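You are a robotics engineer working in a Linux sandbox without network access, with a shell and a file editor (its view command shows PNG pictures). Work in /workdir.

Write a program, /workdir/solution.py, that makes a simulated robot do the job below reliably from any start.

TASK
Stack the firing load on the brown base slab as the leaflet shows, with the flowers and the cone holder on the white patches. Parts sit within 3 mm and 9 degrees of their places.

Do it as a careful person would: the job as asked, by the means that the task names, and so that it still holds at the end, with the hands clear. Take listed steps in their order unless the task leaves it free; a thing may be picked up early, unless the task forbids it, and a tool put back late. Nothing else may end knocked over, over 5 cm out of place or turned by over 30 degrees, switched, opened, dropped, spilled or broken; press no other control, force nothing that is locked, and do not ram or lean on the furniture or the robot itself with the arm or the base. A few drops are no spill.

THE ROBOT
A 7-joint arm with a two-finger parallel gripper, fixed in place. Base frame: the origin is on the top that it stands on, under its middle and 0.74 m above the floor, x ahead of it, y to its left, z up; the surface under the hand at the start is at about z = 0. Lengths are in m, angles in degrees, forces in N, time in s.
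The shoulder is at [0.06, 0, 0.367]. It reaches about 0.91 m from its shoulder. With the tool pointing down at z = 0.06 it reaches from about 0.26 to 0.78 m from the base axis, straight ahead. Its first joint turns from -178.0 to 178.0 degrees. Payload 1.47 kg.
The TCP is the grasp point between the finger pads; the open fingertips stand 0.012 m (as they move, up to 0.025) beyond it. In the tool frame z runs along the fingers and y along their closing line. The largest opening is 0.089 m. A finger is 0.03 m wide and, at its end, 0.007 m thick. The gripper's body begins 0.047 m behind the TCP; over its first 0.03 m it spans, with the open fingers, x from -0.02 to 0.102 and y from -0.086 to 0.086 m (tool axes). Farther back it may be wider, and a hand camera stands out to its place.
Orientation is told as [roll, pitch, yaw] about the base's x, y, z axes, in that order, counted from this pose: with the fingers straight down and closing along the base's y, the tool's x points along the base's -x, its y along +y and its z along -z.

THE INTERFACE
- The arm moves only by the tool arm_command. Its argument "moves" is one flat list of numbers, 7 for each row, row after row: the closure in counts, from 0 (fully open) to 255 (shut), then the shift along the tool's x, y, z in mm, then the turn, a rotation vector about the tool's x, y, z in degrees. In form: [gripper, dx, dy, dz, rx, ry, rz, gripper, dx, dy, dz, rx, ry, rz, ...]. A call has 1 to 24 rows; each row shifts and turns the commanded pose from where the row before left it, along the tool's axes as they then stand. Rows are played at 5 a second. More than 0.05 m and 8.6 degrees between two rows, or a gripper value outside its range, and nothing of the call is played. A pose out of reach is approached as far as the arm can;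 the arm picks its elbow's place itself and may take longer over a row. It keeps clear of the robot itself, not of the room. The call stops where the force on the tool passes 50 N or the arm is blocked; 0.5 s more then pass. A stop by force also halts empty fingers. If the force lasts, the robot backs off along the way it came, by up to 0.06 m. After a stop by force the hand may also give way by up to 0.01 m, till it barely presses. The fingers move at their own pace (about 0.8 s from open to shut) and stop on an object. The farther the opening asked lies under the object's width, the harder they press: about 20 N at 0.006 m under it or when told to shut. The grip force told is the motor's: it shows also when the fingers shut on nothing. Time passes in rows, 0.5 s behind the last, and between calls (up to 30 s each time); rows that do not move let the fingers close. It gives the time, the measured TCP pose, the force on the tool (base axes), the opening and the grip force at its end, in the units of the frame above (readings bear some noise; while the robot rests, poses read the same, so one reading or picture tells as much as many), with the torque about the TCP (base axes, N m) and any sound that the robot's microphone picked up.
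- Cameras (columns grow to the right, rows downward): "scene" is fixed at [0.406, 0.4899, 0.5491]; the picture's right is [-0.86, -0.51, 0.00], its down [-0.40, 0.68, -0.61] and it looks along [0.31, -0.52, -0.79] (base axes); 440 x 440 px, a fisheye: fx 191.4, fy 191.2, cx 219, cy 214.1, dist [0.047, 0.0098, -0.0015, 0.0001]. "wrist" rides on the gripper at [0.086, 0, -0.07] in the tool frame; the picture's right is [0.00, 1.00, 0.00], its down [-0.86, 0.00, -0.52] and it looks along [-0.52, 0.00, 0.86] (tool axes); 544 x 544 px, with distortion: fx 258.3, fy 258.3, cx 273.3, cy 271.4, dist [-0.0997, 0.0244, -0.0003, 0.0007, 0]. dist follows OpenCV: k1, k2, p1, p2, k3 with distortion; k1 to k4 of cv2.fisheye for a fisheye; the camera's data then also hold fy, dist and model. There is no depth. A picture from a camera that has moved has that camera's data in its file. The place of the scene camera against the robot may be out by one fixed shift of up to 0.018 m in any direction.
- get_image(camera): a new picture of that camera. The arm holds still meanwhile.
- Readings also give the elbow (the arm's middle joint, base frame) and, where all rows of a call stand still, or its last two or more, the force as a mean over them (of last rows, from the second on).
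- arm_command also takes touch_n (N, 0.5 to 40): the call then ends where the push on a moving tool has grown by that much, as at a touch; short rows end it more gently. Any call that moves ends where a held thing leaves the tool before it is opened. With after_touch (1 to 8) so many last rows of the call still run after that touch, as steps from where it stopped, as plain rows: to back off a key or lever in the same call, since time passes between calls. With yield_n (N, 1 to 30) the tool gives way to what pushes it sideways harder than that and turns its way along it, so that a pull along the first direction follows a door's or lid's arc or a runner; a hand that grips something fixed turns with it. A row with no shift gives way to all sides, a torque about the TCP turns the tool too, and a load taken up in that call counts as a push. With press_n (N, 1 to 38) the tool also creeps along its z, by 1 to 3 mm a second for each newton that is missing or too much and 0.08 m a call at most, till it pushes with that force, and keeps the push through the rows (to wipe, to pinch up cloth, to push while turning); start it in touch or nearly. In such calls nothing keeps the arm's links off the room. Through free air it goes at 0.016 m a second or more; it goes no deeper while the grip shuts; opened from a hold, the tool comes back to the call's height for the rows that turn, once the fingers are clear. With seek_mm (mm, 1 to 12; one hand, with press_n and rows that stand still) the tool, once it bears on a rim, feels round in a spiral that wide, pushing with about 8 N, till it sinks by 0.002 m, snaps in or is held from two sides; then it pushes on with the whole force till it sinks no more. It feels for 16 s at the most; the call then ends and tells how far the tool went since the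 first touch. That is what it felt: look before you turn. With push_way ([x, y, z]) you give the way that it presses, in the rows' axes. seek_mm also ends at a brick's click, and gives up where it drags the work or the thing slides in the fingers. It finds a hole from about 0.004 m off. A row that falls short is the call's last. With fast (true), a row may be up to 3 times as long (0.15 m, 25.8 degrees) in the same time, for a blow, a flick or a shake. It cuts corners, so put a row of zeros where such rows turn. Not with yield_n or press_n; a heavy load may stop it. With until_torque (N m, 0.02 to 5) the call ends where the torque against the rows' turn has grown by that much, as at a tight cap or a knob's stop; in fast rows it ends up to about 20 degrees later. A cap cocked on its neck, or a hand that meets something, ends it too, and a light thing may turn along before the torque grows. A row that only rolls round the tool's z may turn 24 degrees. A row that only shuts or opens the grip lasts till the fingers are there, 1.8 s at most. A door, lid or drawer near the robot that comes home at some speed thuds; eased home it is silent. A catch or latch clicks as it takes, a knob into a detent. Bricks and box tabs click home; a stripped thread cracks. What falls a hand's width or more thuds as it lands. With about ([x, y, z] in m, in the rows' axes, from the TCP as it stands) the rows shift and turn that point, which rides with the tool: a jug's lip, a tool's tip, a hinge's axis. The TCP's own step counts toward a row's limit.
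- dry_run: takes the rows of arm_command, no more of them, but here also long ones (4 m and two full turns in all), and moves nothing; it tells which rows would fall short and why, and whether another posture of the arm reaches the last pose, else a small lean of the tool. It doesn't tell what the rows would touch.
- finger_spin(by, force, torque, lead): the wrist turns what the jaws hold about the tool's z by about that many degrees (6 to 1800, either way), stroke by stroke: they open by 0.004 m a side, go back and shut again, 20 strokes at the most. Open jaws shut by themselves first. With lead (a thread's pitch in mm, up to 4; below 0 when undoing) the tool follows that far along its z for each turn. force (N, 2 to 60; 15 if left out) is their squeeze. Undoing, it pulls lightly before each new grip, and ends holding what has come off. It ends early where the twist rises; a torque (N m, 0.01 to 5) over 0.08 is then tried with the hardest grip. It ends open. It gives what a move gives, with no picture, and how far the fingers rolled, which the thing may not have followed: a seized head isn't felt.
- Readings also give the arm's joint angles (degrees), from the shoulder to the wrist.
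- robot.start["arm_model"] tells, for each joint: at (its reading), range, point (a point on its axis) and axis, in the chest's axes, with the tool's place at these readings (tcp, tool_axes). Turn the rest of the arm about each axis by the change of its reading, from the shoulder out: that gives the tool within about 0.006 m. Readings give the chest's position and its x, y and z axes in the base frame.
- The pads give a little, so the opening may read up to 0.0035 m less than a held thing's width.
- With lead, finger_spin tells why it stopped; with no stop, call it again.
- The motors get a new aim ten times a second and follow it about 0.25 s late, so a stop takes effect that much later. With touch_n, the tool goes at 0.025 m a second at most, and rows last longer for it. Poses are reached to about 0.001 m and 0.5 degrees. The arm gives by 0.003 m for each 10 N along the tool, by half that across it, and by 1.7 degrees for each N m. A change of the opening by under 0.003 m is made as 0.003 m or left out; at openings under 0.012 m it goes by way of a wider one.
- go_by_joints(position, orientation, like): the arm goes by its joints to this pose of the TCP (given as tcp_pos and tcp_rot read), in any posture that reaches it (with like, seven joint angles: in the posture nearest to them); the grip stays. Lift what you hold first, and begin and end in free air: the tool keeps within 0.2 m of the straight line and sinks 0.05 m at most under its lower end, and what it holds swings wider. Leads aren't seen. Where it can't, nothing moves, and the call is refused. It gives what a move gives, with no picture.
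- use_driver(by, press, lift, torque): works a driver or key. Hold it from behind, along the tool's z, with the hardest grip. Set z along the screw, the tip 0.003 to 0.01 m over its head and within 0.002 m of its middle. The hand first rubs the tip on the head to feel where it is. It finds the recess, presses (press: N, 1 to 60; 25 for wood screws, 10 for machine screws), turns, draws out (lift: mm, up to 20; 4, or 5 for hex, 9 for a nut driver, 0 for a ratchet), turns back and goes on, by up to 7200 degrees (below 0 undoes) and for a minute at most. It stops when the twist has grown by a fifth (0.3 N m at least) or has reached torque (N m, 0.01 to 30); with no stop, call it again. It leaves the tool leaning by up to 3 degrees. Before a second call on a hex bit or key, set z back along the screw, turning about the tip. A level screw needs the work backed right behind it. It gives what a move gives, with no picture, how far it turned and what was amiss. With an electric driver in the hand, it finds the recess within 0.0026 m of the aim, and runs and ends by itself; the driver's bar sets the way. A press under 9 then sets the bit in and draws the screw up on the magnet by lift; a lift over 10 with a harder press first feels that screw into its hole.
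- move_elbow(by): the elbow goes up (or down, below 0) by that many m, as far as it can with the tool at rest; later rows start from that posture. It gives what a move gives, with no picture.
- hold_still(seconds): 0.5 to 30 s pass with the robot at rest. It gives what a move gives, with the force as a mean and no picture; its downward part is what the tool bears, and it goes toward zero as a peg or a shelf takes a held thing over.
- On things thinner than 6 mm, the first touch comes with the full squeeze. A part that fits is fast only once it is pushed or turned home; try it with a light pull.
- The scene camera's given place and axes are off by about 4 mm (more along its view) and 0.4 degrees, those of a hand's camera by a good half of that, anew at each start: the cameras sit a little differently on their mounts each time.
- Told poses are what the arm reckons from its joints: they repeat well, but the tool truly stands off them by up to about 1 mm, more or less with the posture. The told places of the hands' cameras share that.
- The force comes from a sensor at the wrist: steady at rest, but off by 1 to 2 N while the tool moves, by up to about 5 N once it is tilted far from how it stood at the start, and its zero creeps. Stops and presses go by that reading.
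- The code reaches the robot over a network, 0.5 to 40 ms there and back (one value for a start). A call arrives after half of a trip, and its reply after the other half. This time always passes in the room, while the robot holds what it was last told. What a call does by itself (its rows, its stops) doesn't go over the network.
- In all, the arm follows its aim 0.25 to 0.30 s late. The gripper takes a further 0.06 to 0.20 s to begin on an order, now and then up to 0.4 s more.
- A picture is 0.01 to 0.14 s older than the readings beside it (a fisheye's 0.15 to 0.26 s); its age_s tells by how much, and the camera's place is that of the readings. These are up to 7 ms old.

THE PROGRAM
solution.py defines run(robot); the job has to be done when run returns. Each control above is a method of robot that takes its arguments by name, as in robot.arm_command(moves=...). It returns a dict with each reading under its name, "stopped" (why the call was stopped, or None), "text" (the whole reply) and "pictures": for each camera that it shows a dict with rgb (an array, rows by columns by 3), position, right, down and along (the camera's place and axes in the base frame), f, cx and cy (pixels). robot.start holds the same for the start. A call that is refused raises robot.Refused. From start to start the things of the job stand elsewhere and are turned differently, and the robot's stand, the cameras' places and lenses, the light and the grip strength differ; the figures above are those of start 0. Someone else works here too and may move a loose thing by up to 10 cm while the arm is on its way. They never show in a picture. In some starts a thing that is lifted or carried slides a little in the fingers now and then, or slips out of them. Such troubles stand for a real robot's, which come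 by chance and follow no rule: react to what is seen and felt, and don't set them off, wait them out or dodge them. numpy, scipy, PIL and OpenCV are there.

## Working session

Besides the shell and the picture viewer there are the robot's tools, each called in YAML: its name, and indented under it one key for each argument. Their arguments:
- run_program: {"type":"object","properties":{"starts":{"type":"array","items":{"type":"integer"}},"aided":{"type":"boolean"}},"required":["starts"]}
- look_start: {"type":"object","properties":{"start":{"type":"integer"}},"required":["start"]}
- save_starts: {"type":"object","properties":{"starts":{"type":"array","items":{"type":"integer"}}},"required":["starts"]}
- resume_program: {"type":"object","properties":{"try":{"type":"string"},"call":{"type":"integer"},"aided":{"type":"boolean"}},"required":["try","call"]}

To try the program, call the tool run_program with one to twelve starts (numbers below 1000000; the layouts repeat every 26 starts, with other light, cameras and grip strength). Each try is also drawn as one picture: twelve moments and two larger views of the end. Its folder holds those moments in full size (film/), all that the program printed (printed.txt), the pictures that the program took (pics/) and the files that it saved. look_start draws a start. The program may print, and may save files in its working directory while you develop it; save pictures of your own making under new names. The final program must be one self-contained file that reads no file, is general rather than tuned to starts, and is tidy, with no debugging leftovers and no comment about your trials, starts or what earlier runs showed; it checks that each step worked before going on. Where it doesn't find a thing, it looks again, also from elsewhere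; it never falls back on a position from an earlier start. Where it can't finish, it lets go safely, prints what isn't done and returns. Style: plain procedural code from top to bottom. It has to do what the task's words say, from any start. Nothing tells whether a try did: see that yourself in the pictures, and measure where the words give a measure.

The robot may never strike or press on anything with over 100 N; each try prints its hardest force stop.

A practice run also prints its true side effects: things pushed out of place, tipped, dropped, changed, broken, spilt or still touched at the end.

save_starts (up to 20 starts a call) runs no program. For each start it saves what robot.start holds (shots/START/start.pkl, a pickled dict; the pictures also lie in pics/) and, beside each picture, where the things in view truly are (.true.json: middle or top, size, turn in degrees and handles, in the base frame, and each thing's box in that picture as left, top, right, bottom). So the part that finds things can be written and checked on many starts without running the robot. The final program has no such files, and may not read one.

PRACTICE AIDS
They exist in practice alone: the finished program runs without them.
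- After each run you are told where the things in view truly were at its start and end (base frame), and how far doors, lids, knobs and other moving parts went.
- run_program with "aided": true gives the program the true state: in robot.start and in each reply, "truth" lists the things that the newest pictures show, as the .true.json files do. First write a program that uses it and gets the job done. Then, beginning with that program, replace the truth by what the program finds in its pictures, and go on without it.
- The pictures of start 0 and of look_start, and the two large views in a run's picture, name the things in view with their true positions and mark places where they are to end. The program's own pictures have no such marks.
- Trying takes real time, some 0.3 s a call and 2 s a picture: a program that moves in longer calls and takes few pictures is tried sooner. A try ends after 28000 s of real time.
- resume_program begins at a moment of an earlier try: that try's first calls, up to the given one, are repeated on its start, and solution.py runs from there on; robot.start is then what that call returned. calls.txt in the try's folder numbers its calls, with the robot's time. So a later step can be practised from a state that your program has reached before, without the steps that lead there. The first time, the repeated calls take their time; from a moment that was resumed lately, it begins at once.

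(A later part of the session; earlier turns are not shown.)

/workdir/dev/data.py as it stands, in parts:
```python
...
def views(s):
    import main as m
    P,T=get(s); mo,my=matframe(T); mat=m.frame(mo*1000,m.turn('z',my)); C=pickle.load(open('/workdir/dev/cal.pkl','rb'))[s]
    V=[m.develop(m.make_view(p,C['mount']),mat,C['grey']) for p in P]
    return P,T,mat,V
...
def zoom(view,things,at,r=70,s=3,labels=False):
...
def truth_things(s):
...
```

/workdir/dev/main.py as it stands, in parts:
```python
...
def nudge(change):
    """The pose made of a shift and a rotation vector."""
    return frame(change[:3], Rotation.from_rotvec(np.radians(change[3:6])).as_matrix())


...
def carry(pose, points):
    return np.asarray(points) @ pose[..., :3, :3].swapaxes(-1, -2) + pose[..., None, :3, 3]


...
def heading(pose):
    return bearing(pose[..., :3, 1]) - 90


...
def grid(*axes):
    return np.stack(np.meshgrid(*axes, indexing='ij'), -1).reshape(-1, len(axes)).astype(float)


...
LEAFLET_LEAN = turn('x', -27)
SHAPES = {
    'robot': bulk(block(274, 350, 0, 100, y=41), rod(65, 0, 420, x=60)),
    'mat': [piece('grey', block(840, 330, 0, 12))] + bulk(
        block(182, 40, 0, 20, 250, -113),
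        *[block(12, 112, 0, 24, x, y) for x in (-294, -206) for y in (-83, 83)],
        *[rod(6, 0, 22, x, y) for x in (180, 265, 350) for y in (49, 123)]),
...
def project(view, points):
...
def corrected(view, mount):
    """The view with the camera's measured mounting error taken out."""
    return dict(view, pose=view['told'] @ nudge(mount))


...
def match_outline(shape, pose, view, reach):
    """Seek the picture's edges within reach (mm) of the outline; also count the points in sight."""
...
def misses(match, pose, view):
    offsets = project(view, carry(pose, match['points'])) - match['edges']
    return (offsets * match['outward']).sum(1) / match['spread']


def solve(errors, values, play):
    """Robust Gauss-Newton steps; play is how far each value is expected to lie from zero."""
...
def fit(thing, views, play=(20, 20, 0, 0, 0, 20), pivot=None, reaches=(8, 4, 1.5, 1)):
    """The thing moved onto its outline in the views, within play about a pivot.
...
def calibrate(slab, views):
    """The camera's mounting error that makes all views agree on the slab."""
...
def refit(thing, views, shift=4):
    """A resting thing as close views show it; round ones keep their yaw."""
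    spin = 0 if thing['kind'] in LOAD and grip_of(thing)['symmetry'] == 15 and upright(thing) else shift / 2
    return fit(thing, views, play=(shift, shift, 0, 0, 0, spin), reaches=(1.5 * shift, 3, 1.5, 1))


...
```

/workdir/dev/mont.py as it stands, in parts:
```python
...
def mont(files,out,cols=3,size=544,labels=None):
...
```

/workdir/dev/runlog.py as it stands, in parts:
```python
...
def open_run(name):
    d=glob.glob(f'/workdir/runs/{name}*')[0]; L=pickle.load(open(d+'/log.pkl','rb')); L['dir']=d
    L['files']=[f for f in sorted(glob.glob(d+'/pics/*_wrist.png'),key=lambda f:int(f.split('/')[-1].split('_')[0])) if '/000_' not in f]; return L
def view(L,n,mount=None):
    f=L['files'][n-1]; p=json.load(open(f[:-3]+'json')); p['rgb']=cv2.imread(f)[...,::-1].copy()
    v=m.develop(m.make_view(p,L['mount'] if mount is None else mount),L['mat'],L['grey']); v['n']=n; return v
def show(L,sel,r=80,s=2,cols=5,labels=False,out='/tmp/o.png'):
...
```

```bash
cd /workdir; cat dev/wrap.py dev/runlog.py dev/t_plan.py dev/data.py dev/build.sh; cat solution.py; ls runs/012_start0 runs/012_start0/film; cat runs/012_start0/printed.txt | head -30
```

```text
import sys,time,pickle,traceback; sys.path.insert(0,'/workdir/dev')
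import numpy as np, main as m
np.set_printoptions(precision=1,suppress=True,linewidth=200)
LOG=dict(fits=[],n=0,calls=0,truth={}); J={}
class Proxy:
    def __init__(s,r): s.r=r; s.start=r.start; s.Refused=r.Refused
    def __getattr__(s,k):
        def f(**kw):
            LOG['calls']+=1
            try: out=getattr(s.r,k)(**kw)
            except s.r.Refused as e: say('REFUSED',k,e,np.array(kw.get('like',0))); raise
            if k=='get_image': LOG['n']+=1; LOG['truth'][LOG['n']]=out.get('truth')
            else:
                J['clock']=out['clock']
                if out['stopped'] and 'as much as was asked' not in out['stopped']: say('STOP',k,out['stopped'][:200])
                elif 'out of reach' in out['text']: say('OUT OF REACH',out['text'][-160:])
            return out
        return f
def say(*a):
    s=' '.join(str(x) for x in a); open('trace.txt','a').write(f"[{LOG['calls']} p{LOG['n']} {J.get('clock',0):.0f}s] {s}\n")
def wrap(name,before=None,after=None):
    f=getattr(m,name)
    def g(*a,**k):
        b=before(*a,**k) if before else None
        r=f(*a,**k)
        if after: after(r,b,*a,**k)
        return r
    setattr(m,name,g)
def snapped(v,b,job): v['n']=LOG['n']; J['job']=job; LOG.update(mount=job['mount'],grey=job['grey'],mat=job.get('mat'))
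wrap('snap',after=snapped)
def keep(tag,t,views): LOG['fits'].append((tag,{k:t[k] for k in ('kind','pose','sunk','support') if k in t},[v['n'] for v in views]))
def refitted(r,b,thing,views,*a,**k):
    keep('refit',r,views); say(' refit',thing['kind'],f"s{r['support']:.2f}",m.middle(r)-m.middle(thing),f"{m.wrapped(m.heading(r['pose'])-m.heading(thing['pose'])):.1f}")
wrap('refit',after=refitted)
def measured(r,g,job,view):
    t=job['held']; a=job['tool']@np.linalg.inv(g); b=job['tool']@np.linalg.inv(t['grasp']); R=m.turn('z',m.heading(job['tool']))
    f=m.fit(dict(t,pose=b),[view],np.full(6,1e-3),reaches=(1,)); keep('hand',f,[view])
    say(' hand',t['kind'],f"s{f['support']:.2f}",(b[:3,3]-a[:3,3])@R,m.Rotation.from_matrix(b[:3,:3]@a[:3,:3].T).as_rotvec(degrees=True)@R,f"w{job['width']:.1f}")
wrap('measure_grasp',before=lambda job,view:job['held']['grasp'],after=measured)
wrap('lower',after=lambda r,b,job,goal,force:say(f' lower gap {r:.1f}',(job['tool']-goal)[:2,3],job['stopped'] is not None))
def picking(job,t,g):
    T=t['pose']@g; say('PICK',t['kind'],m.middle(t),f"yaw {m.heading(T):.0f} pitch {-np.degrees(np.arcsin(T[2,0])):.0f}",'' if m.upright(t) else 'lying')
wrap('pick',before=picking,after=lambda r,b,job,t,g:say(f" width {job['width']:.1f} q4 {job['joints'][3]:.0f}"))
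wrap('put_in_place',after=lambda r,b,job,t,base,step,spin:say(' placed' if 'base' in t else ' AGAIN',f"{m.misplacement(t,base,step):.1f}"))
wrap('set_down',before=lambda job,T:say(' SET DOWN',T[:3,3],f'tilt {m.tilt(T):.0f}'))
wrap('survey',after=lambda r,b,job:say('survey',', '.join(f"{t['kind']}{'' if m.upright(t) else ' L'} {t['support']:.2f}" for t in job['things'] if m.is_loose(t) and (t['support']<0.6 or not m.upright(t))),len(job['things'])))
wrap('study',after=lambda r,b,job,t:say('study',t['kind'],f"s{t['support']:.2f} tilt {m.tilt(t['pose']):.0f}",m.middle(t)))
wrap('measure_mount',after=lambda r,b,job,s:say('mount',np.round(job['mount'],2).tolist()))
m.print=lambda *a:(say('##',*a),print(*a))
def run(robot):
    t0=time.time()
    try: m.run(Proxy(robot))
    except Exception: say(traceback.format_exc()); print(traceback.format_exc()[-600:])
    job=J['job']; LOG['things']=[{k:t[k] for k in ('kind','pose','step') if k in t} for t in job['things']]
    pickle.dump(LOG,open('log.pkl','wb')); print('calls',LOG['calls'],'pics',LOG['n'],f'{time.time()-t0:.0f}s')
import sys,json,glob;sys.path.insert(0,'/workdir/dev')
from data import *
import main as m
def open_run(name):
    d=glob.glob(f'/workdir/runs/{name}*')[0]; L=pickle.load(open(d+'/log.pkl','rb')); L['dir']=d
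    L['files']=[f for f in sorted(glob.glob(d+'/pics/*_wrist.png'),key=lambda f:int(f.split('/')[-1].split('_')[0])) if '/000_' not in f]; return L
def view(L,n,mount=None):
    f=L['files'][n-1]; p=json.load(open(f[:-3]+'json')); p['rgb']=cv2.imread(f)[...,::-1].copy()
    v=m.develop(m.make_view(p,L['mount'] if mount is None else mount),L['mat'],L['grey']); v['n']=n; return v
def show(L,sel,r=80,s=2,cols=5,labels=False,out='/tmp/o.png'):
    ims=[];lab=[]
    for tag,t,ns in L['fits']:
        for n in ns:
            if sel(tag,t,n):
                v=view(L,n); big=t['kind'] in m.FLAT
                for lb in ((False,True) if labels else (False,)):
                    ims.append(cv2.resize(zoom(v,[(t,t['pose'])],v['pose'][:3,3]+100*v['pose'][:3,2],270,1,lb),(2*r*s,)*2,interpolation=cv2.INTER_AREA) if big else zoom(v,[(t,t['pose'])],m.middle(t),r,s,lb)); lab.append(f"{n} {tag} {t['support']:.2f}")
    mont(ims,out,cols,0,lab)
import sys,time;sys.path.insert(0,'/workdir/dev')
from data import *
import main as m
def desc(T):
    q,ok=m.postures(T[None]); p=np.degrees(np.arcsin(T[2,0])); return f"p{p:.0f} q4 {q[0,3]:.0f}"
for s in map(int,sys.argv[1:]):
    F,mat=truth_things(s); known=[]
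    job=dict(things=known+F,mat=mat,failed=[],held=None); out=[]; t0=time.time()
    def pick(job,thing,grasp):
        c=m.awkwardness((thing['pose']@grasp)[None],m.apart_from(job,thing),m.fingers_for(thing))[0]
        thing['grasp']=grasp; thing.pop('sunk',0); job['held']=thing; job['d']=(c,desc(thing['pose']@grasp))
    def rep(job,T,tag):
        thing=job['held']; c=m.awkwardness((T@thing['grasp'])[None],m.apart_from(job,thing),m.fingers_for(thing))[0]
        if tag or max(c,job['d'][0])>29 or abs(int(job['d'][1].split()[0][1:]))>30: out.append(f"{thing['kind']}{tag}: {job['d'][0]:.0f} {job['d'][1]} > {c:.0f} {desc(T@thing['grasp'])}")
        thing['pose']=T
    def put(job,thing,base,step,spin): rep(job,base['pose']@m.frame(step[2])@spin,''); thing.update(base=base,step=step)
    m.pick=pick; m.put_in_place=put; m.set_down=lambda job,T: rep(job,T,' ASIDE'); m.study=lambda job,t:t.update(studied=True)
    try:
        for i in range(30):
            if not m.steps_left(job): break
            m.advance(job,m.steps_left(job)[0])
    except RuntimeError as e: out.append(f'FAIL {e}')
    print(s,len(F),f'{time.time()-t0:.0f}s',' | '.join(out))
import sys,glob;sys.path.insert(0,'/workdir/dev')
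from vis import *
RUNS={int(d.split('start')[1]):d.split('/')[-1] for d in sorted(glob.glob('/workdir/runs/01[01]_start*'))}
RUNS=dict(sorted(RUNS.items()))
def get(s):
    P=load(RUNS[s]); T={}
    for p in P:
        for t in p['truth']:
            k=t['name']
            if not any(np.linalg.norm(np.array(o['centre'])-t['centre'])<0.005 for o in T.get(k,[])): T.setdefault(k,[]).append(t)
    return P,T
def matframe(T):
    if 'kiln ware board' in T: M=T['kiln ware board'][0]; return np.array(M['centre'])*[1,1,0],M['yaw']
    b=T['kiln shelf board']; return (np.array(b[0]['centre'])+b[1]['centre'])/2*[1,1,0]+0.25*ax(b[0]['yaw'])[0],b[0]['yaw']
def truepose(t):
    import main as m
    c=np.array(t['centre'])*1000; return m.frame((c[0],c[1],t.get('foot_top_z',[0.012])[0]*1000),m.turn('z',t['yaw']))
def overlay(view,things,col=(0,255,0)):
    import main as m
    im=np.ascontiguousarray(view['rgb'].astype(np.uint8)[...,::-1])
    for k,T in things:
        for x,y in m.project(view,m.carry(T,m.outline(m.showing(k if isinstance(k,dict) else dict(kind=k)),T,view)[:,:3])):
            if 0<=x<543 and 0<=y<543: im[int(y+.5),int(x+.5)]=col
    return im
LC=np.array([(0,0,0),(110,110,110),(255,255,255),(0,255,255),(200,150,100),(60,90,120),(0,120,255),(0,0,255),(200,130,255),(0,140,140),(200,0,140),(0,220,0),(255,60,0)],np.uint8)
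def views(s):
    import main as m
    P,T=get(s); mo,my=matframe(T); mat=m.frame(mo*1000,m.turn('z',my)); C=pickle.load(open('/workdir/dev/cal.pkl','rb'))[s]
    V=[m.develop(m.make_view(p,C['mount']),mat,C['grey']) for p in P]
    return P,T,mat,V
np.set_printoptions(precision=2,suppress=True,linewidth=200)
def kindof(n):
    for k in ('slab','holder','rose','dahlia','peony','leaflet'):
        if k in n: return k
    if 'shelf' in n: return 'board'
    if 'ware' in n: return 'mat'
    return n.split()[0]+' '+n.split()[-1]
def zoom(view,things,at,r=70,s=3,labels=False):
    import main as m
    c=m.project(view,np.array(at,float)); M=np.array([[s,0,s*(r-c[0])],[0,s,s*(r-c[1])]])
    src=LC[view['labels']] if labels else (255*(np.clip(view['rgb'],0,255)/255)**0.7).astype(np.uint8)[...,::-1]
    im=cv2.warpAffine(src,M,(2*r*s,2*r*s),flags=cv2.INTER_NEAREST if labels else cv2.INTER_CUBIC)
    for k,T in things:
        for p in m.project(view,m.carry(T,m.outline(m.showing(k if isinstance(k,dict) else dict(kind=k)),T,view)[:,:3])): cv2.circle(im,tuple(int(round(x)) for x in M@[*p,1]),1,(0,255,0),-1)
        a=m.match_outline(m.showing(k if isinstance(k,dict) else dict(kind=k)),T,view,1.5)
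        if a:
            for p in a['edges']: cv2.circle(im,tuple(int(round(x)) for x in M@[*p,1]),1,(0,0,255),-1)
    return im

def truth_things(s):
    import main as m,json
    L=[]
    if s in RUNS: L=[t for v in get(s)[1].values() for t in v]
    else:
        for c in ('scene','wrist'):
            for t in json.load(open(f'/workdir/shots/{s}/pics/000_{c}.true.json'))['things']:
                if not any(o['name']==t['name'] and o['centre']==t['centre'] for o in L): L.append(t)
    T={}
    for t in L: T.setdefault(t['name'],[]).append(t)
    mo,my=matframe(T); mat=m.frame(mo*1000,m.turn('z',my)); out=[dict(kind='robot',pose=np.eye(4)),dict(kind='mat',pose=mat)]; leaf=mat@m.frame((0,190,0))
    for t in L:
        k=kindof(t['name']); c=np.array(t['centre'])*1000
        if k=='leaflet': leaf=m.frame(c*(1,1,0),m.turn('z',t['yaw']))@m.frame((0,-96,0))
        elif k=='mat' or k not in m.SHAPES: pass
        elif 'yaw' not in t: print('odd',t)
        elif t.get('tilt',0)>30:
            l=m.carry(np.linalg.inv(mat),[c])[0]; a=my+(0 if abs(l[0])>415 else 90*np.sign(l[1]))
            out.append(dict(kind=k,pose=m.frame((c[0],c[1],12*(c[2]>20)))@m.resting(k,m.turn('z',a+90)@m.turn('x',t['tilt']))))
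        else: out.append(dict(kind=k,pose=truepose(t)))
    return out+[dict(kind='leaflet',pose=leaf)],mat
cd /workdir/dev; cat p[0-9]_*.py > main.py
import sys; sys.path.insert(0,'/workdir/dev')
from wrap import run
runs/012_start0:
calls.txt
film
film.png
log.pkl
pics
printed.txt
solution.py
trace.txt

runs/012_start0/film:
00_0s.png
01_22s.png
02_61s.png
03_88s.png
04_111s.png
05_142s.png
06_189s.png
07_240s.png
08_298s.png
09_367s.png
10_480s.png
11_574s.png
calls 449 pics 67 910s
```

View /workdir/start0/pics/000_scene.png

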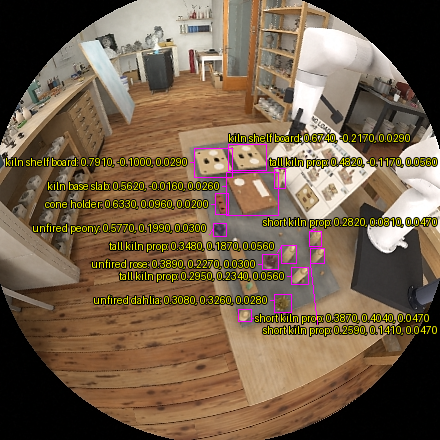

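```bash
cd /workdir/runs/012_start0; cat trace.txt | sed -E 's/^\[[0-9]+ (p[0-9]+) ([0-9]+s)\]/\1/' | tr '\n' '|' | sed -E 's/\|p[0-9]+  /; /g; s/\|/\n/g; s/  +/ /g'; head -5 calls.txt | cut -c1-200; awk '{print $3}' calls.txt | sort | uniq -c | sort -rn | head
```

```text
p9 survey 19
p13 mount [-0.26, -1.81, -4.21, -0.14, 0.19, 0.16]
p16 study rose s0.80 tilt 0 [389.2 226.5 30. ]
p16 PICK rose [389.2 226.5 30. ] yaw -149 pitch -0 ; refit rose s0.89 [-0.7 0. 0. ] 0.0; width 40.5 q4 143; hand rose s0.96 [ 0.3 -0.5 0. ] [ 0. -0. 0.] w39.9; refit slab s0.62 [-0.5 -0.5 0. ] -0.2; lower gap -0.1 [0.6 0.8] True; refit rose s1.00 [-0.2 0.6 0. ] 0.0; refit slab s0.64 [0.1 0.8 0. ] -0.1; placed 0.2
p19 PICK holder [630.4 94.9 19.5] yaw -45 pitch -0 ; refit holder s0.94 [2.5 1.9 0. ] -0.0; width 26.0 q4 100; hand holder s0.76 [ 0.6 0.2 -0.7] [ 0. -1.9 -0. ] w26.0; refit slab s0.41 [ 0.4 -1. 0. ] 0.2; lower gap 0.5 [-0.2 -0.2] True; refit holder s0.90 [ 1.6 -0.8 0. ] -0.2; refit slab s0.54 [1.6 0.1 0. ] -0.0; placed 0.9
p22 PICK green cone [407.7 324.5 41. ] yaw -104 pitch -0 ; refit green cone s0.96 [2.1 0.8 0. ] -1.5; width 13.6 q4 126; hand green cone s0.74 [-0.1 0.1 -2. ] [-0. 0.4 -0. ] w13.6; refit holder s0.93 [-1. -0.2 0. ] -0.0; lower gap 9.2 [ 0.3 -0.7] True; lower gap 10.3 [0.4 0.3] True; lower gap -0.6 [0.5 0.4] True; refit green cone s0.92 [ 1.5 -3.3 0. ] -0.8; refit holder s0.32 [ 0.5 -1.6 0. ] -0.4; placed 2.0
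p25 PICK white cone [506.6 225.8 41. ] yaw -46 pitch -0 ; refit white cone s0.91 [1.4 0.7 0. ] 0.6; width 13.6 q4 121; hand white cone s0.35 [ 0.5 -0. -2.3] [-0. -1. -0.] w13.6; refit holder s0.61 [ 2.2 -1.7 0. ] 0.4; lower gap 0.7 [-0.5 0.2] True; refit white cone s0.86 [ 1.3 -1.1 0. ] -0.1; refit holder s0.42 [ 1.3 -0.9 0. ] 0.3; placed 0.2
p28 PICK blue cone [457. 275.2 41. ] yaw -44 pitch -0 ; refit blue cone s0.92 [1.8 0.8 0. ] -1.4; width 13.6 q4 126; hand blue cone s0.57 [0.1 0. 0.2] [ 0. -0.2 -0. ] w13.6; refit holder s0.35 [-1. -0.1 0. ] 0.1; lower gap 0.1 [0.8 0.1] True; refit blue cone s0.98 [ 2.2 -1. -0. ] -1.1; refit holder s0.20 [ 1.7 -0.5 0. ] -0.2; placed 0.7
p31 PICK tall prop [345.5 186.1 56. ] yaw -225 pitch -0 ; refit tall prop s0.78 [ 2.9 -0.3 0. ] 0.0; width 24.8 q4 156; hand tall prop s0.55 [0.7 0.2 1. ] [ 0. -1.1 -0. ] w24.8; refit slab s0.49 [-1.8 -0.8 0. ] -0.3; lower gap 1.6 [0.1 0.8] True; lower gap 1.6 [0.2 0. ] True; refit tall prop s0.89 [0.3 1.8 0. ] 0.0; refit slab s0.44 [0.5 1.1 0. ] 0.1; placed 0.7
p34 PICK tall prop [ 479.6 -116.3 56. ] yaw -222 pitch -0 ; refit tall prop s0.85 [ 2.5 -0.5 0. ] 0.0; width 24.8 q4 136; hand tall prop s0.53 [1.7 0.3 1.2] [-0. -1.6 0. ] w24.8; refit slab s0.39 [ 0.3 -0.2 0. ] 0.5; lower gap 1.4 [0.4 0.6] True; refit tall prop s0.84 [-0.6 1.2 0. ] 0.0; refit slab s0.52 [ 0. -0.2 0. ] -0.1; placed 1.4
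p37 PICK tall prop [292.4 233.6 56. ] yaw -218 pitch -0 ; refit tall prop s0.85 [ 3. -0.9 0. ] 0.0; width 25.2 q4 158; hand tall prop s0.40 [1.4 0.4 1.3] [-0. -1.3 0. ] w25.2; refit slab s0.30 [-0.3 1.4 0. ] -0.3; lower gap 1.8 [ 0.5 -0.4] True; lower gap 1.5 [ 0.4 -0.1] True; refit tall prop s0.81 [ 1.3 -0.6 0. ] 0.0; refit slab s0.48 [ 0.3 -0.6 0. ] 0.1; placed 0.9
p40 PICK board [787.7 -99.5 28.5] yaw -45 pitch 12 ; refit board s0.58 [2.3 0.5 0. ] -0.2; width 24.5 q4 55; hand board s0.49 [-0.5 0.5 -0.4] [-0. -4.6 0. ] w24.5; lower gap 1.7 [ 0.2 -0.6] True; lower gap 1.7 [0.1 0.3] True; refit board s0.49 [ 0.9 -0.1 0. ] 0.2; refit slab s0.13 [-0.1 -0.7 0. ] 0.1; placed 1.3
p46 study dahlia s0.89 tilt 0 [307.1 326.3 27.5]
p46 PICK dahlia [307.1 326.3 27.5] yaw -208 pitch -0 ; refit dahlia s0.93 [-0. -0.2 0. ] 0.0; width 48.8 q4 141; hand dahlia s0.97 [ 1.1 0.2 -0. ] [0. 0. 0.] w48.8; refit board s0.38 [-1.2 0.4 0. ] -0.2; lower gap 0.4 [ 0.9 -0.1] True; refit dahlia s1.00 [ 0.3 -0.1 0. ] 0.0; refit board s0.50 [ 0.5 -0.2 0. ] 0.2; placed 0.3
p52 study peony s0.84 tilt 0 [577.1 200.2 30. ]
p52 PICK peony [577.1 200.2 30. ] yaw -226 pitch -0 ; refit peony s0.58 [-1.3 -1.1 0. ] 0.0; width 39.3 q4 108; hand peony s0.72 [ 0.4 -0.3 0. ] [-0. -0. -0.] w39.3; refit board s0.49 [-0.1 -0.2 0. ] -0.3; lower gap 1.1 [ 0.3 -0.3] True; refit peony s0.68 [0.4 0. 0. ] 0.0; refit board s0.48 [0.2 0.1 0. ] 0.0; placed 0.3
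p55 PICK short prop [384.1 403.1 47. ] yaw -233 pitch -0 ; refit short prop s0.87 [ 2.7 -0.1 0. ] 0.0; width 24.8 q4 117; hand short prop s0.51 [1.3 0.8 2.1] [-0. -2.3 0. ] w24.5; refit board s0.42 [-0.9 1.3 0. ] -0.2; lower gap 2.4 [ 0.2 -0.3] True; lower gap 2.4 [0.1 0.2] True; refit short prop s0.37 [ 1.1 -1.4 0. ] 0.0; refit board s0.29 [ 1.1 -0.6 0. ] -0.1; placed 0.8
p58 PICK short prop [256.7 141.1 47. ] yaw -164 pitch 18 ; refit short prop s0.84 [ 2.2 -0. 0. ] 0.0; width 24.0 q4 159; hand short prop s0.46 [-0.1 0. -2.1] [-0. 0.2 -0. ] w24.0; refit board s0.37 [-0.5 -0.6 0. ] 0.4; lower gap 0.3 [0.7 0.4] True; refit short prop s0.33 [0.6 0. 0. ] 0.0; refit board s0.35 [0.4 0.1 0. ] 0.1; placed 0.2
p61 PICK short prop [280. 81.3 47. ] yaw -188 pitch 24 ; refit short prop s0.64 [ 2.7 -0.1 0. ] 0.0; width 24.5 q4 156; hand short prop s0.69 [0.7 0.1 0.4] [-0. -0.7 -0. ] w24.5; refit board s0.36 [-1.1 0.2 0. ] -0.1; lower gap 0.5 [0.5 0.4] True; refit short prop s0.70 [ 0.1 -0.1 0. ] 0.0; refit board s0.41 [ 0.7 -0.3 0. ] 0.1; placed 0.7
p64 PICK board [ 671.7 -215.4 28.5] yaw -225 pitch -0 ; refit board s0.56 [ 3.2 -1.3 0. ] -0.5; width 24.0 q4 77; hand board s0.55 [-0.8 -0.6 1.6] [0. 0.1 0. ] w24.0; lower gap 1.4 [0.2 0.1] True; refit board s0.47 [0.9 0.4 0. ] -0.3; refit board s0.13 [0.7 0.9 0. ] -0.1; placed 0.6
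1 1.6 s arm_command
2 5.2 s go_by_joints
3 5.2 s get_image
4 7.8 s go_by_joints
5 7.9 s get_image
    449 s
```

View /workdir/runs/012_start0/film.png

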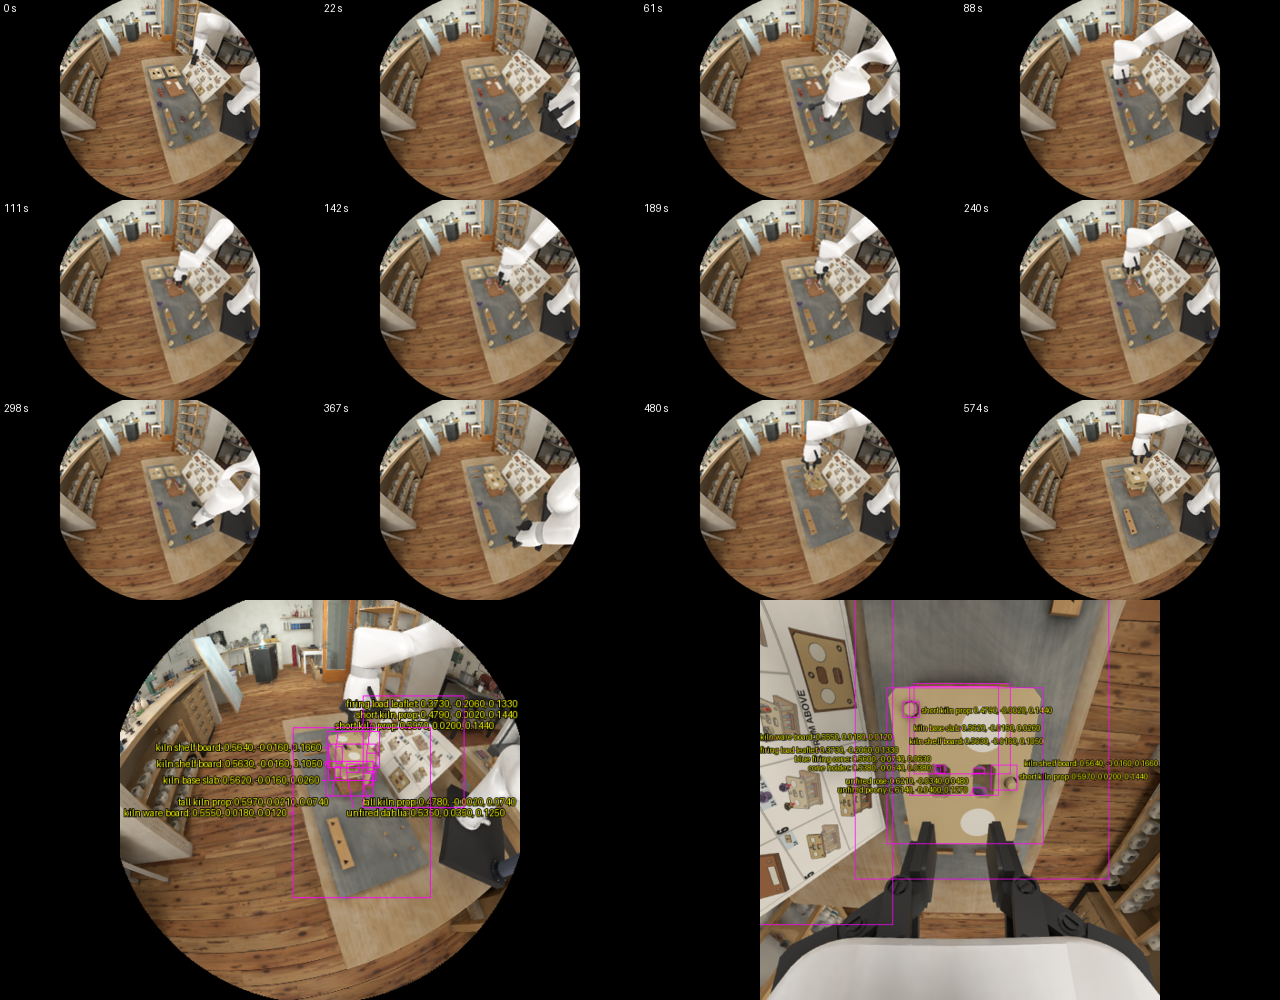

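```bash
cd /workdir/dev; cat > t_leaf.py <<'E'
import sys;sys.path.insert(0,'/workdir/dev')
from data import *
import main as m
ims=[];lab=[]
for s in map(int,sys.argv[1:]):
    P,T,mat,V=views(s)
    F,_=truth_things(s); leaf=F[-1]['pose']
    g=m.grid(np.arange(297,0,-0.7),np.arange(-210,210,0.7),[0])
    pts=np.c_[g[:,1],g[:,2],g[:,0]]@m.LEAFLET_LEAN.T
    W=m.carry(leaf,pts); best=None
    for v in V:
        p=m.project(v,W); ok=((p>0)&(p<(543,400))).all(1)
        area=cv2.contourArea(cv2.convexHull(p[ok].astype(np.float32))) if ok.sum()>10 else 0
        sc=ok.mean()**4*area
        if best is None or sc>best[0]: best=(sc,v,p)
    _,v,p=best
    im=cv2.remap(v['rgb'],p.reshape(-1,600,2).astype(np.float32),None,cv2.INTER_CUBIC)
    ims.append(np.clip(im,0,255).astype(np.uint8)[...,::-1].copy()); lab.append(str(s))
mont(ims,'/tmp/o.png',2,0,lab)
E
python t_leaf.py 0 5 9 20 17 25 && echo ok
```

```text
ok
```

View /tmp/o.png

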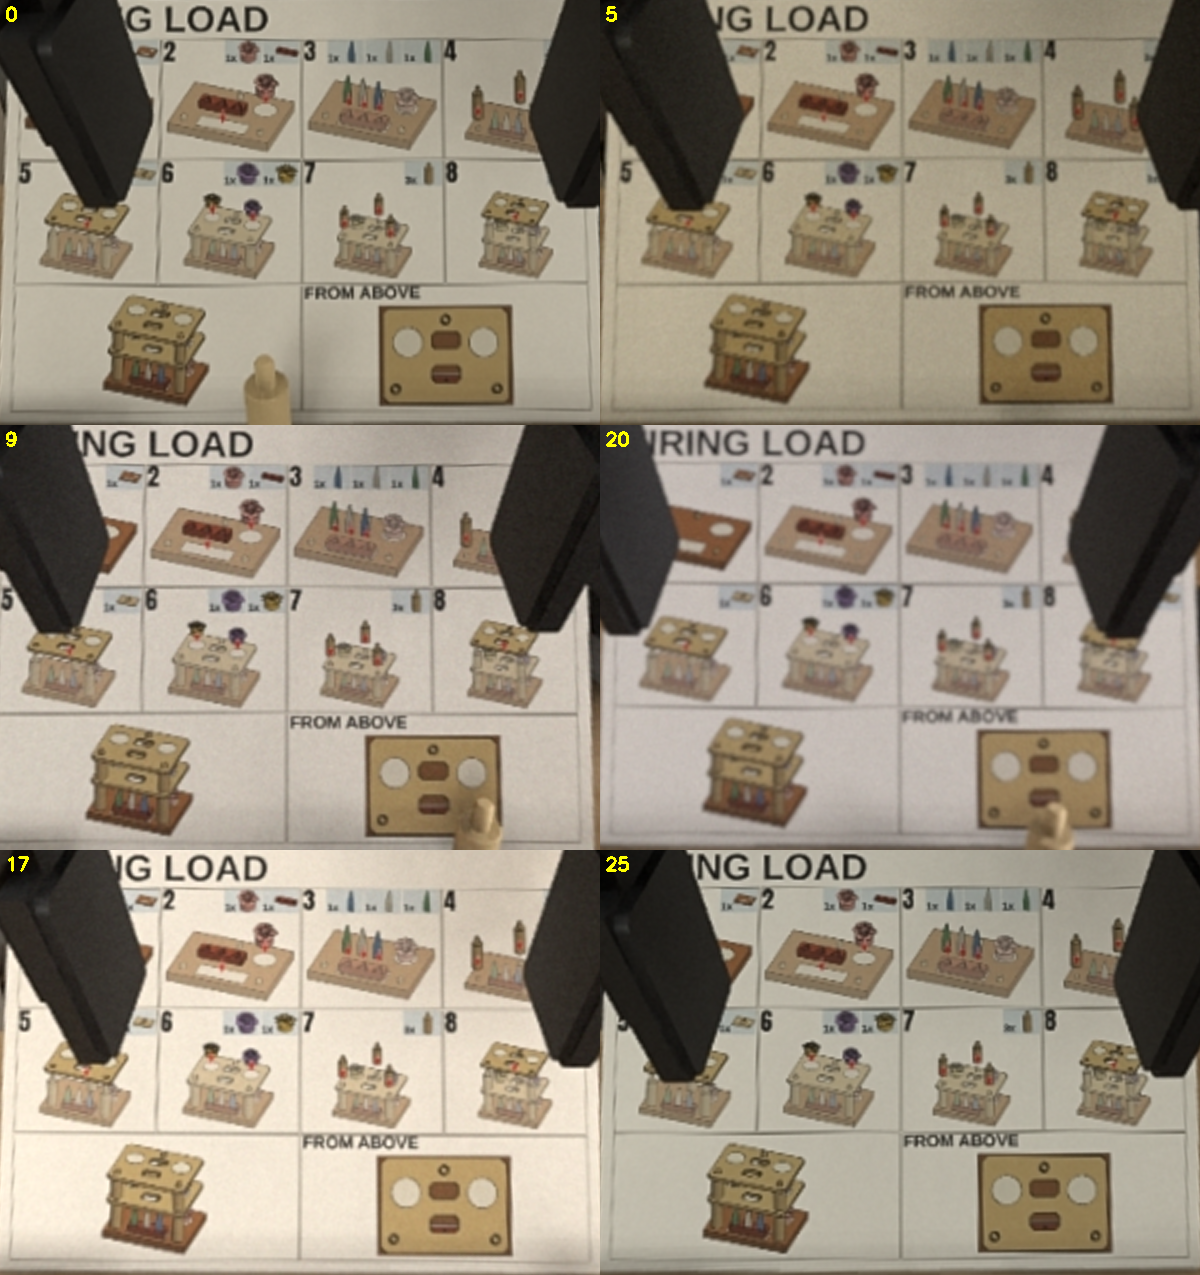

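```bash
cd /workdir/dev; cat > t_cal.py <<'E'
from runlog import *
L=open_run('012')
slab=[t for tag,t,ns in L['fits'] if t['kind']=='slab'][0]
for sel in ([10,11,12,13],[4,5,6,7,8,9,10,11,12,13],[1,2,3,4,5,6,7,8,9,10,11,12,13],[4,5,6,7,8,9,10,11,12,13,14,15,16,18,19,20,21]):
    V=[view(L,n,np.zeros(6)) for n in sel]
    mo=m.calibrate(slab,V); W=[m.corrected(v,mo) for v in V]; f=m.fit(slab,W)
    print(sel,mo,f['pose'][:3,3],round(m.heading(f['pose']),2),round(f['support'],2))
    for n,w in zip(sel,W):
        g=m.fit(f,[w],reaches=(3,1.5,1)); print('   ',n,(g['pose']-f['pose'])[:2,3],round(g['support'],2),end=';')
    print()
for t in L['truth'][13]: 
    if 'slab' in t['name']: print(t)
E
python t_cal.py
```

```text
[10, 11, 12, 13] [-0.26 -1.81 -4.21 -0.14  0.19  0.16] [562.19 -15.63  12.  ] -42.73 0.76
    10 [-0.11 -0.04] 0.76;    11 [ 0.36 -0.29] 0.72;    12 [-0.03 -0.03] 0.78;    13 [0.05 0.03] 0.81;
[4, 5, 6, 7, 8, 9, 10, 11, 12, 13] [-0.06 -1.59 -3.91 -0.11  0.17  0.04] [562.21 -15.63  12.  ] -42.63 0.74
    4 [-1.1   1.19] 0.88;    5 [-0.6  -0.16] 0.9;    6 [ 0.42 -0.03] 0.88;    7 [ 0.41 -0.47] 0.9;    8 [ 1.29 -0.64] 0.98;    9 [ 1.32 -1.44] 0.95;    10 [-0.04  0.09] 0.69;    11 [ 0.26 -0.25] 0.72;    12 [-0.11 -0.13] 0.78;    13 [0.09 0.06] 0.83;
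[1, 2, 3, 4, 5, 6, 7, 8, 9, 10, 11, 12, 13] [-0.39 -0.89 -3.51  0.05  0.27  0.07] [562.56 -15.6   12.  ] -42.64 0.72
    1 [ 1.31 -1.22] 0.89;    2 [0.25 0.35] 0.99;    3 [0.94 1.01] 0.89;    4 [-0.76  0.8 ] 0.89;    5 [-0.41 -0.21] 0.95;    6 [ 0.45 -0.18] 0.83;    7 [ 0.48 -0.55] 0.9;    8 [ 1.51 -1.12] 0.98;    9 [ 1.6  -1.76] 0.93;    10 [-0.29  0.32] 0.69;    11 [-0.19 -0.2 ] 0.69;    12 [-0.54 -0.33] 0.79;    13 [-0.11 -0.01] 0.81;
[4, 5, 6, 7, 8, 9, 10, 11, 12, 13, 14, 15, 16, 18, 19, 20, 21] [-0.62 -0.77 -4.29 -0.01  0.29  0.08] [562.26 -15.81  12.  ] -42.68 0.57
    4 [-1.02  1.16] 0.88;    5 [-0.56 -0.27] 0.88;    6 [ 0.76 -0.19] 0.84;    7 [ 0.65 -1.2 ] 0.86;    8 [ 2.15 -1.87] 0.98;    9 [ 2.25 -1.95] 0.98;    10 [0.21 0.5 ] 0.78;    11 [0.02 0.2 ] 0.76;    12 [-0.48 -0.19] 0.78;    13 [ 0.5  -0.33] 0.75;    14 [0. 0.] 0;    15 [ 2.09 -2.24] 0.77;    16 [ 2.03 -3.94] 0.83;    18 [-0.57  0.35] 0.61;    19 [-0.25  0.82] 0.51;    20 [-0.29 -1.44] 0.68;    21 [-0.38  0.14] 0.41;
{'name': 'kiln base slab', 'centre': [0.562, -0.016, 0.026], 'size': [0.19, 0.14, 0.027], 'yaw': -43.0, 'tilt': 0, 'foot_top_z': [0.012, 0.039]}
```

```bash
cd /workdir/dev; python - <<'E'
from runlog import *
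L=open_run('012')
show(L,lambda tag,t,n:22<=n<=31 and (t['kind']=='holder' or tag=='hand'),r=70,s=2,cols=5)
E
```

```text
(no output)
```

View /tmp/o.png

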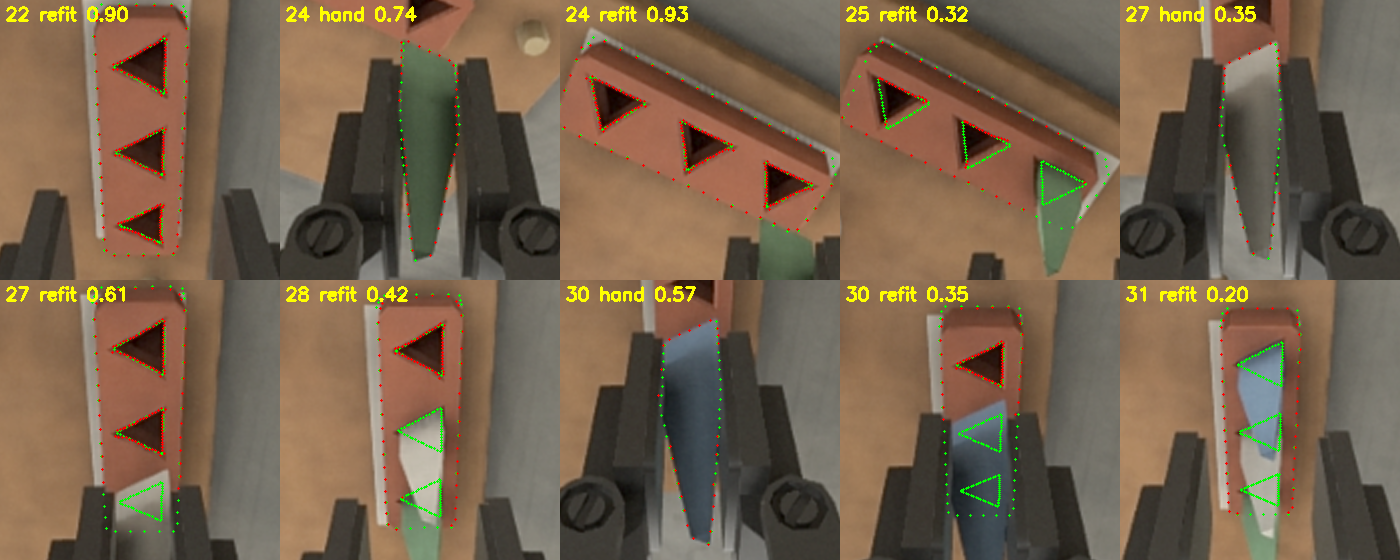

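```bash
cd /workdir/dev; cat > t_ba.py <<'E'
from runlog import *
L=open_run('012')
slab=[t for tag,t,ns in L['fits'] if t['kind']=='slab'][0]
sel=[1,2,3,4,5,6,7,8,9,10,11,12,13,15,16,18]
V=[view(L,n,np.zeros(6)) for n in sel]
def ba(V,parts,play,init):
    def sights(x):
        out=[]
        for v in V:
            w=m.corrected(v,x[:6]); w=dict(w,focal=v['focal']*(1+x[12]/100),dist=np.array(v['dist'])+[x[13]/100,0,0,0,0]); out.append((slab['pose']@m.nudge(x[6:12]),w))
        return out
    def errors(x):
        e=[]
        for (T,w),ms in zip(sights(x),M):
            for k,a in zip(parts,ms):
                if a:
                    sc=w['focal'][0]/np.linalg.norm(m.carry(T,a['points'])-w['pose'][:3,3],axis=1)
                    e.append(m.misses(a,T,w)+(x[14+k]*sc+x[17+k])/a['spread'])
        return np.concatenate(e)
    x=np.zeros(20); x[:6]=init
    for reach in (4,2,1.5,1.5):
        M=[[m.match_outline([m.SHAPES['slab'][k]],*s,reach) for k in parts] for s in sights(x)]
        x=m.solve(errors,x,np.array(play,float))
    e=errors(x); print(x[:6],'slab',x[6:12],'f,k',x[12:14],'mm',x[14:17],'px',x[17:],'rms',np.median(abs(e)).round(3))
    return x
base=[4,4,4,.5,.5,.5,20,20,.3,.2,.2,10]
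i=L['mount']
ba(V,[0,1,2],base+[0,0]+[0]*6,i)
ba(V,[0,1,2],base+[0,0]+[1]*6,i)
ba(V,[1,2],base+[0,0]+[1]*6,i)
ba(V,[0],base+[0,0]+[1]*6,i)
ba(V,[0,1,2],base+[2,2]+[1]*6,i)
base[8]=3
ba(V,[0,1,2],base+[0,0]+[1]*6,i)
ba(V,[1,2],base+[0,0]+[1]*6,i)
ba(V,[1,2],base+[2,2]+[1]*6,i)
E
time python t_ba.py
```

```text
[-0.73 -0.59 -3.78  0.06  0.33  0.08] slab [ 0.34  0.82  0.8   0.12 -0.28  0.23] f,k [0. 0.] mm [0. 0. 0.] px [0. 0. 0.] rms 0.78
[-0.66 -1.12 -2.86  0.01  0.32  0.07] slab [ 0.3   0.85  0.6  -0.14 -0.07  0.21] f,k [0. 0.] mm [-0.55 -0.64  0.6 ] px [-0.18  0.11  0.06] rms 0.362
[-0.71 -1.15 -2.98  0.    0.32  0.07] slab [ 0.3   0.98  0.73 -0.01 -0.04  0.1 ] f,k [0. 0.] mm [ 0.   -0.62  0.6 ] px [0.   0.11 0.05] rms 0.287
[-0.56 -1.01 -2.27  0.06  0.3   0.07] slab [ 0.24  0.68  0.11 -0.   -0.02  0.29] f,k [0. 0.] mm [-0.64  0.    0.  ] px [-0.14  0.    0.  ] rms 0.334
[-0.65 -1.27 -3.96 -0.01  0.31  0.08] slab [ 0.28  0.78  0.32 -0.07 -0.06  0.21] f,k [ 0.44 -0.09] mm [-0.18 -0.49  0.69] px [-0.38  0.04  0.01] rms 0.335
[-0.65 -0.78 -3.35  0.03  0.32  0.07] slab [ 0.29  0.83  1.11 -0.14 -0.07  0.21] f,k [0. 0.] mm [-0.51 -0.62  0.61] px [-0.19  0.1   0.05] rms 0.359
[-0.7  -0.56 -3.86  0.04  0.32  0.07] slab [0.28 0.96 1.69 0.02 0.01 0.11] f,k [0. 0.] mm [ 0.   -0.6   0.61] px [0.   0.1  0.05] rms 0.279
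[-0.72 -0.93 -4.52 -0.    0.32  0.08] slab [0.28 0.88 1.1  0.05 0.   0.11] f,k [ 0.37 -0.01] mm [ 0.   -0.47  0.69] px [0.   0.03 0.  ] rms 0.258
real	0m5.109s
user	0m5.199s
sys	0m0.112s
```

```bash
cd /workdir/dev; python - <<'E'
from runlog import *
L=open_run('012')
mo=np.array([-0.66,-1.1,-2.7,0.02,0.31,0.07])
slab=[t for tag,t,ns in L['fits'] if t['kind']=='slab'][0]
slab=m.fit(slab,[view(L,n,mo) for n in (10,11,12,13)])
ims=[];lab=[]
for n in (10,12):
    v=view(L,n,mo)
    for c in ((-95,-70,9),(95,-70,9),(95,70,9),(-95,70,9)):
        ims.append(zoom(v,[(slab,slab['pose'])],m.carry(slab['pose'],[c])[0],32,5)); lab.append(str(n))
for tag,t,ns in L['fits']:
    if (t['kind'],ns[0],tag) in (('holder',20,'refit'),('holder',24,'refit')):
        v=view(L,ns[0],mo); t=m.refit(t,[v])
        for c in ((-36,0,9),(36,0,9)):
            ims.append(zoom(v,[(t,t['pose'])],m.carry(t['pose'],[c])[0],40,4)); lab.append(str(ns))
mont(ims,'/tmp/o.png',4,0,lab)
E
```

```text
(no output)
```

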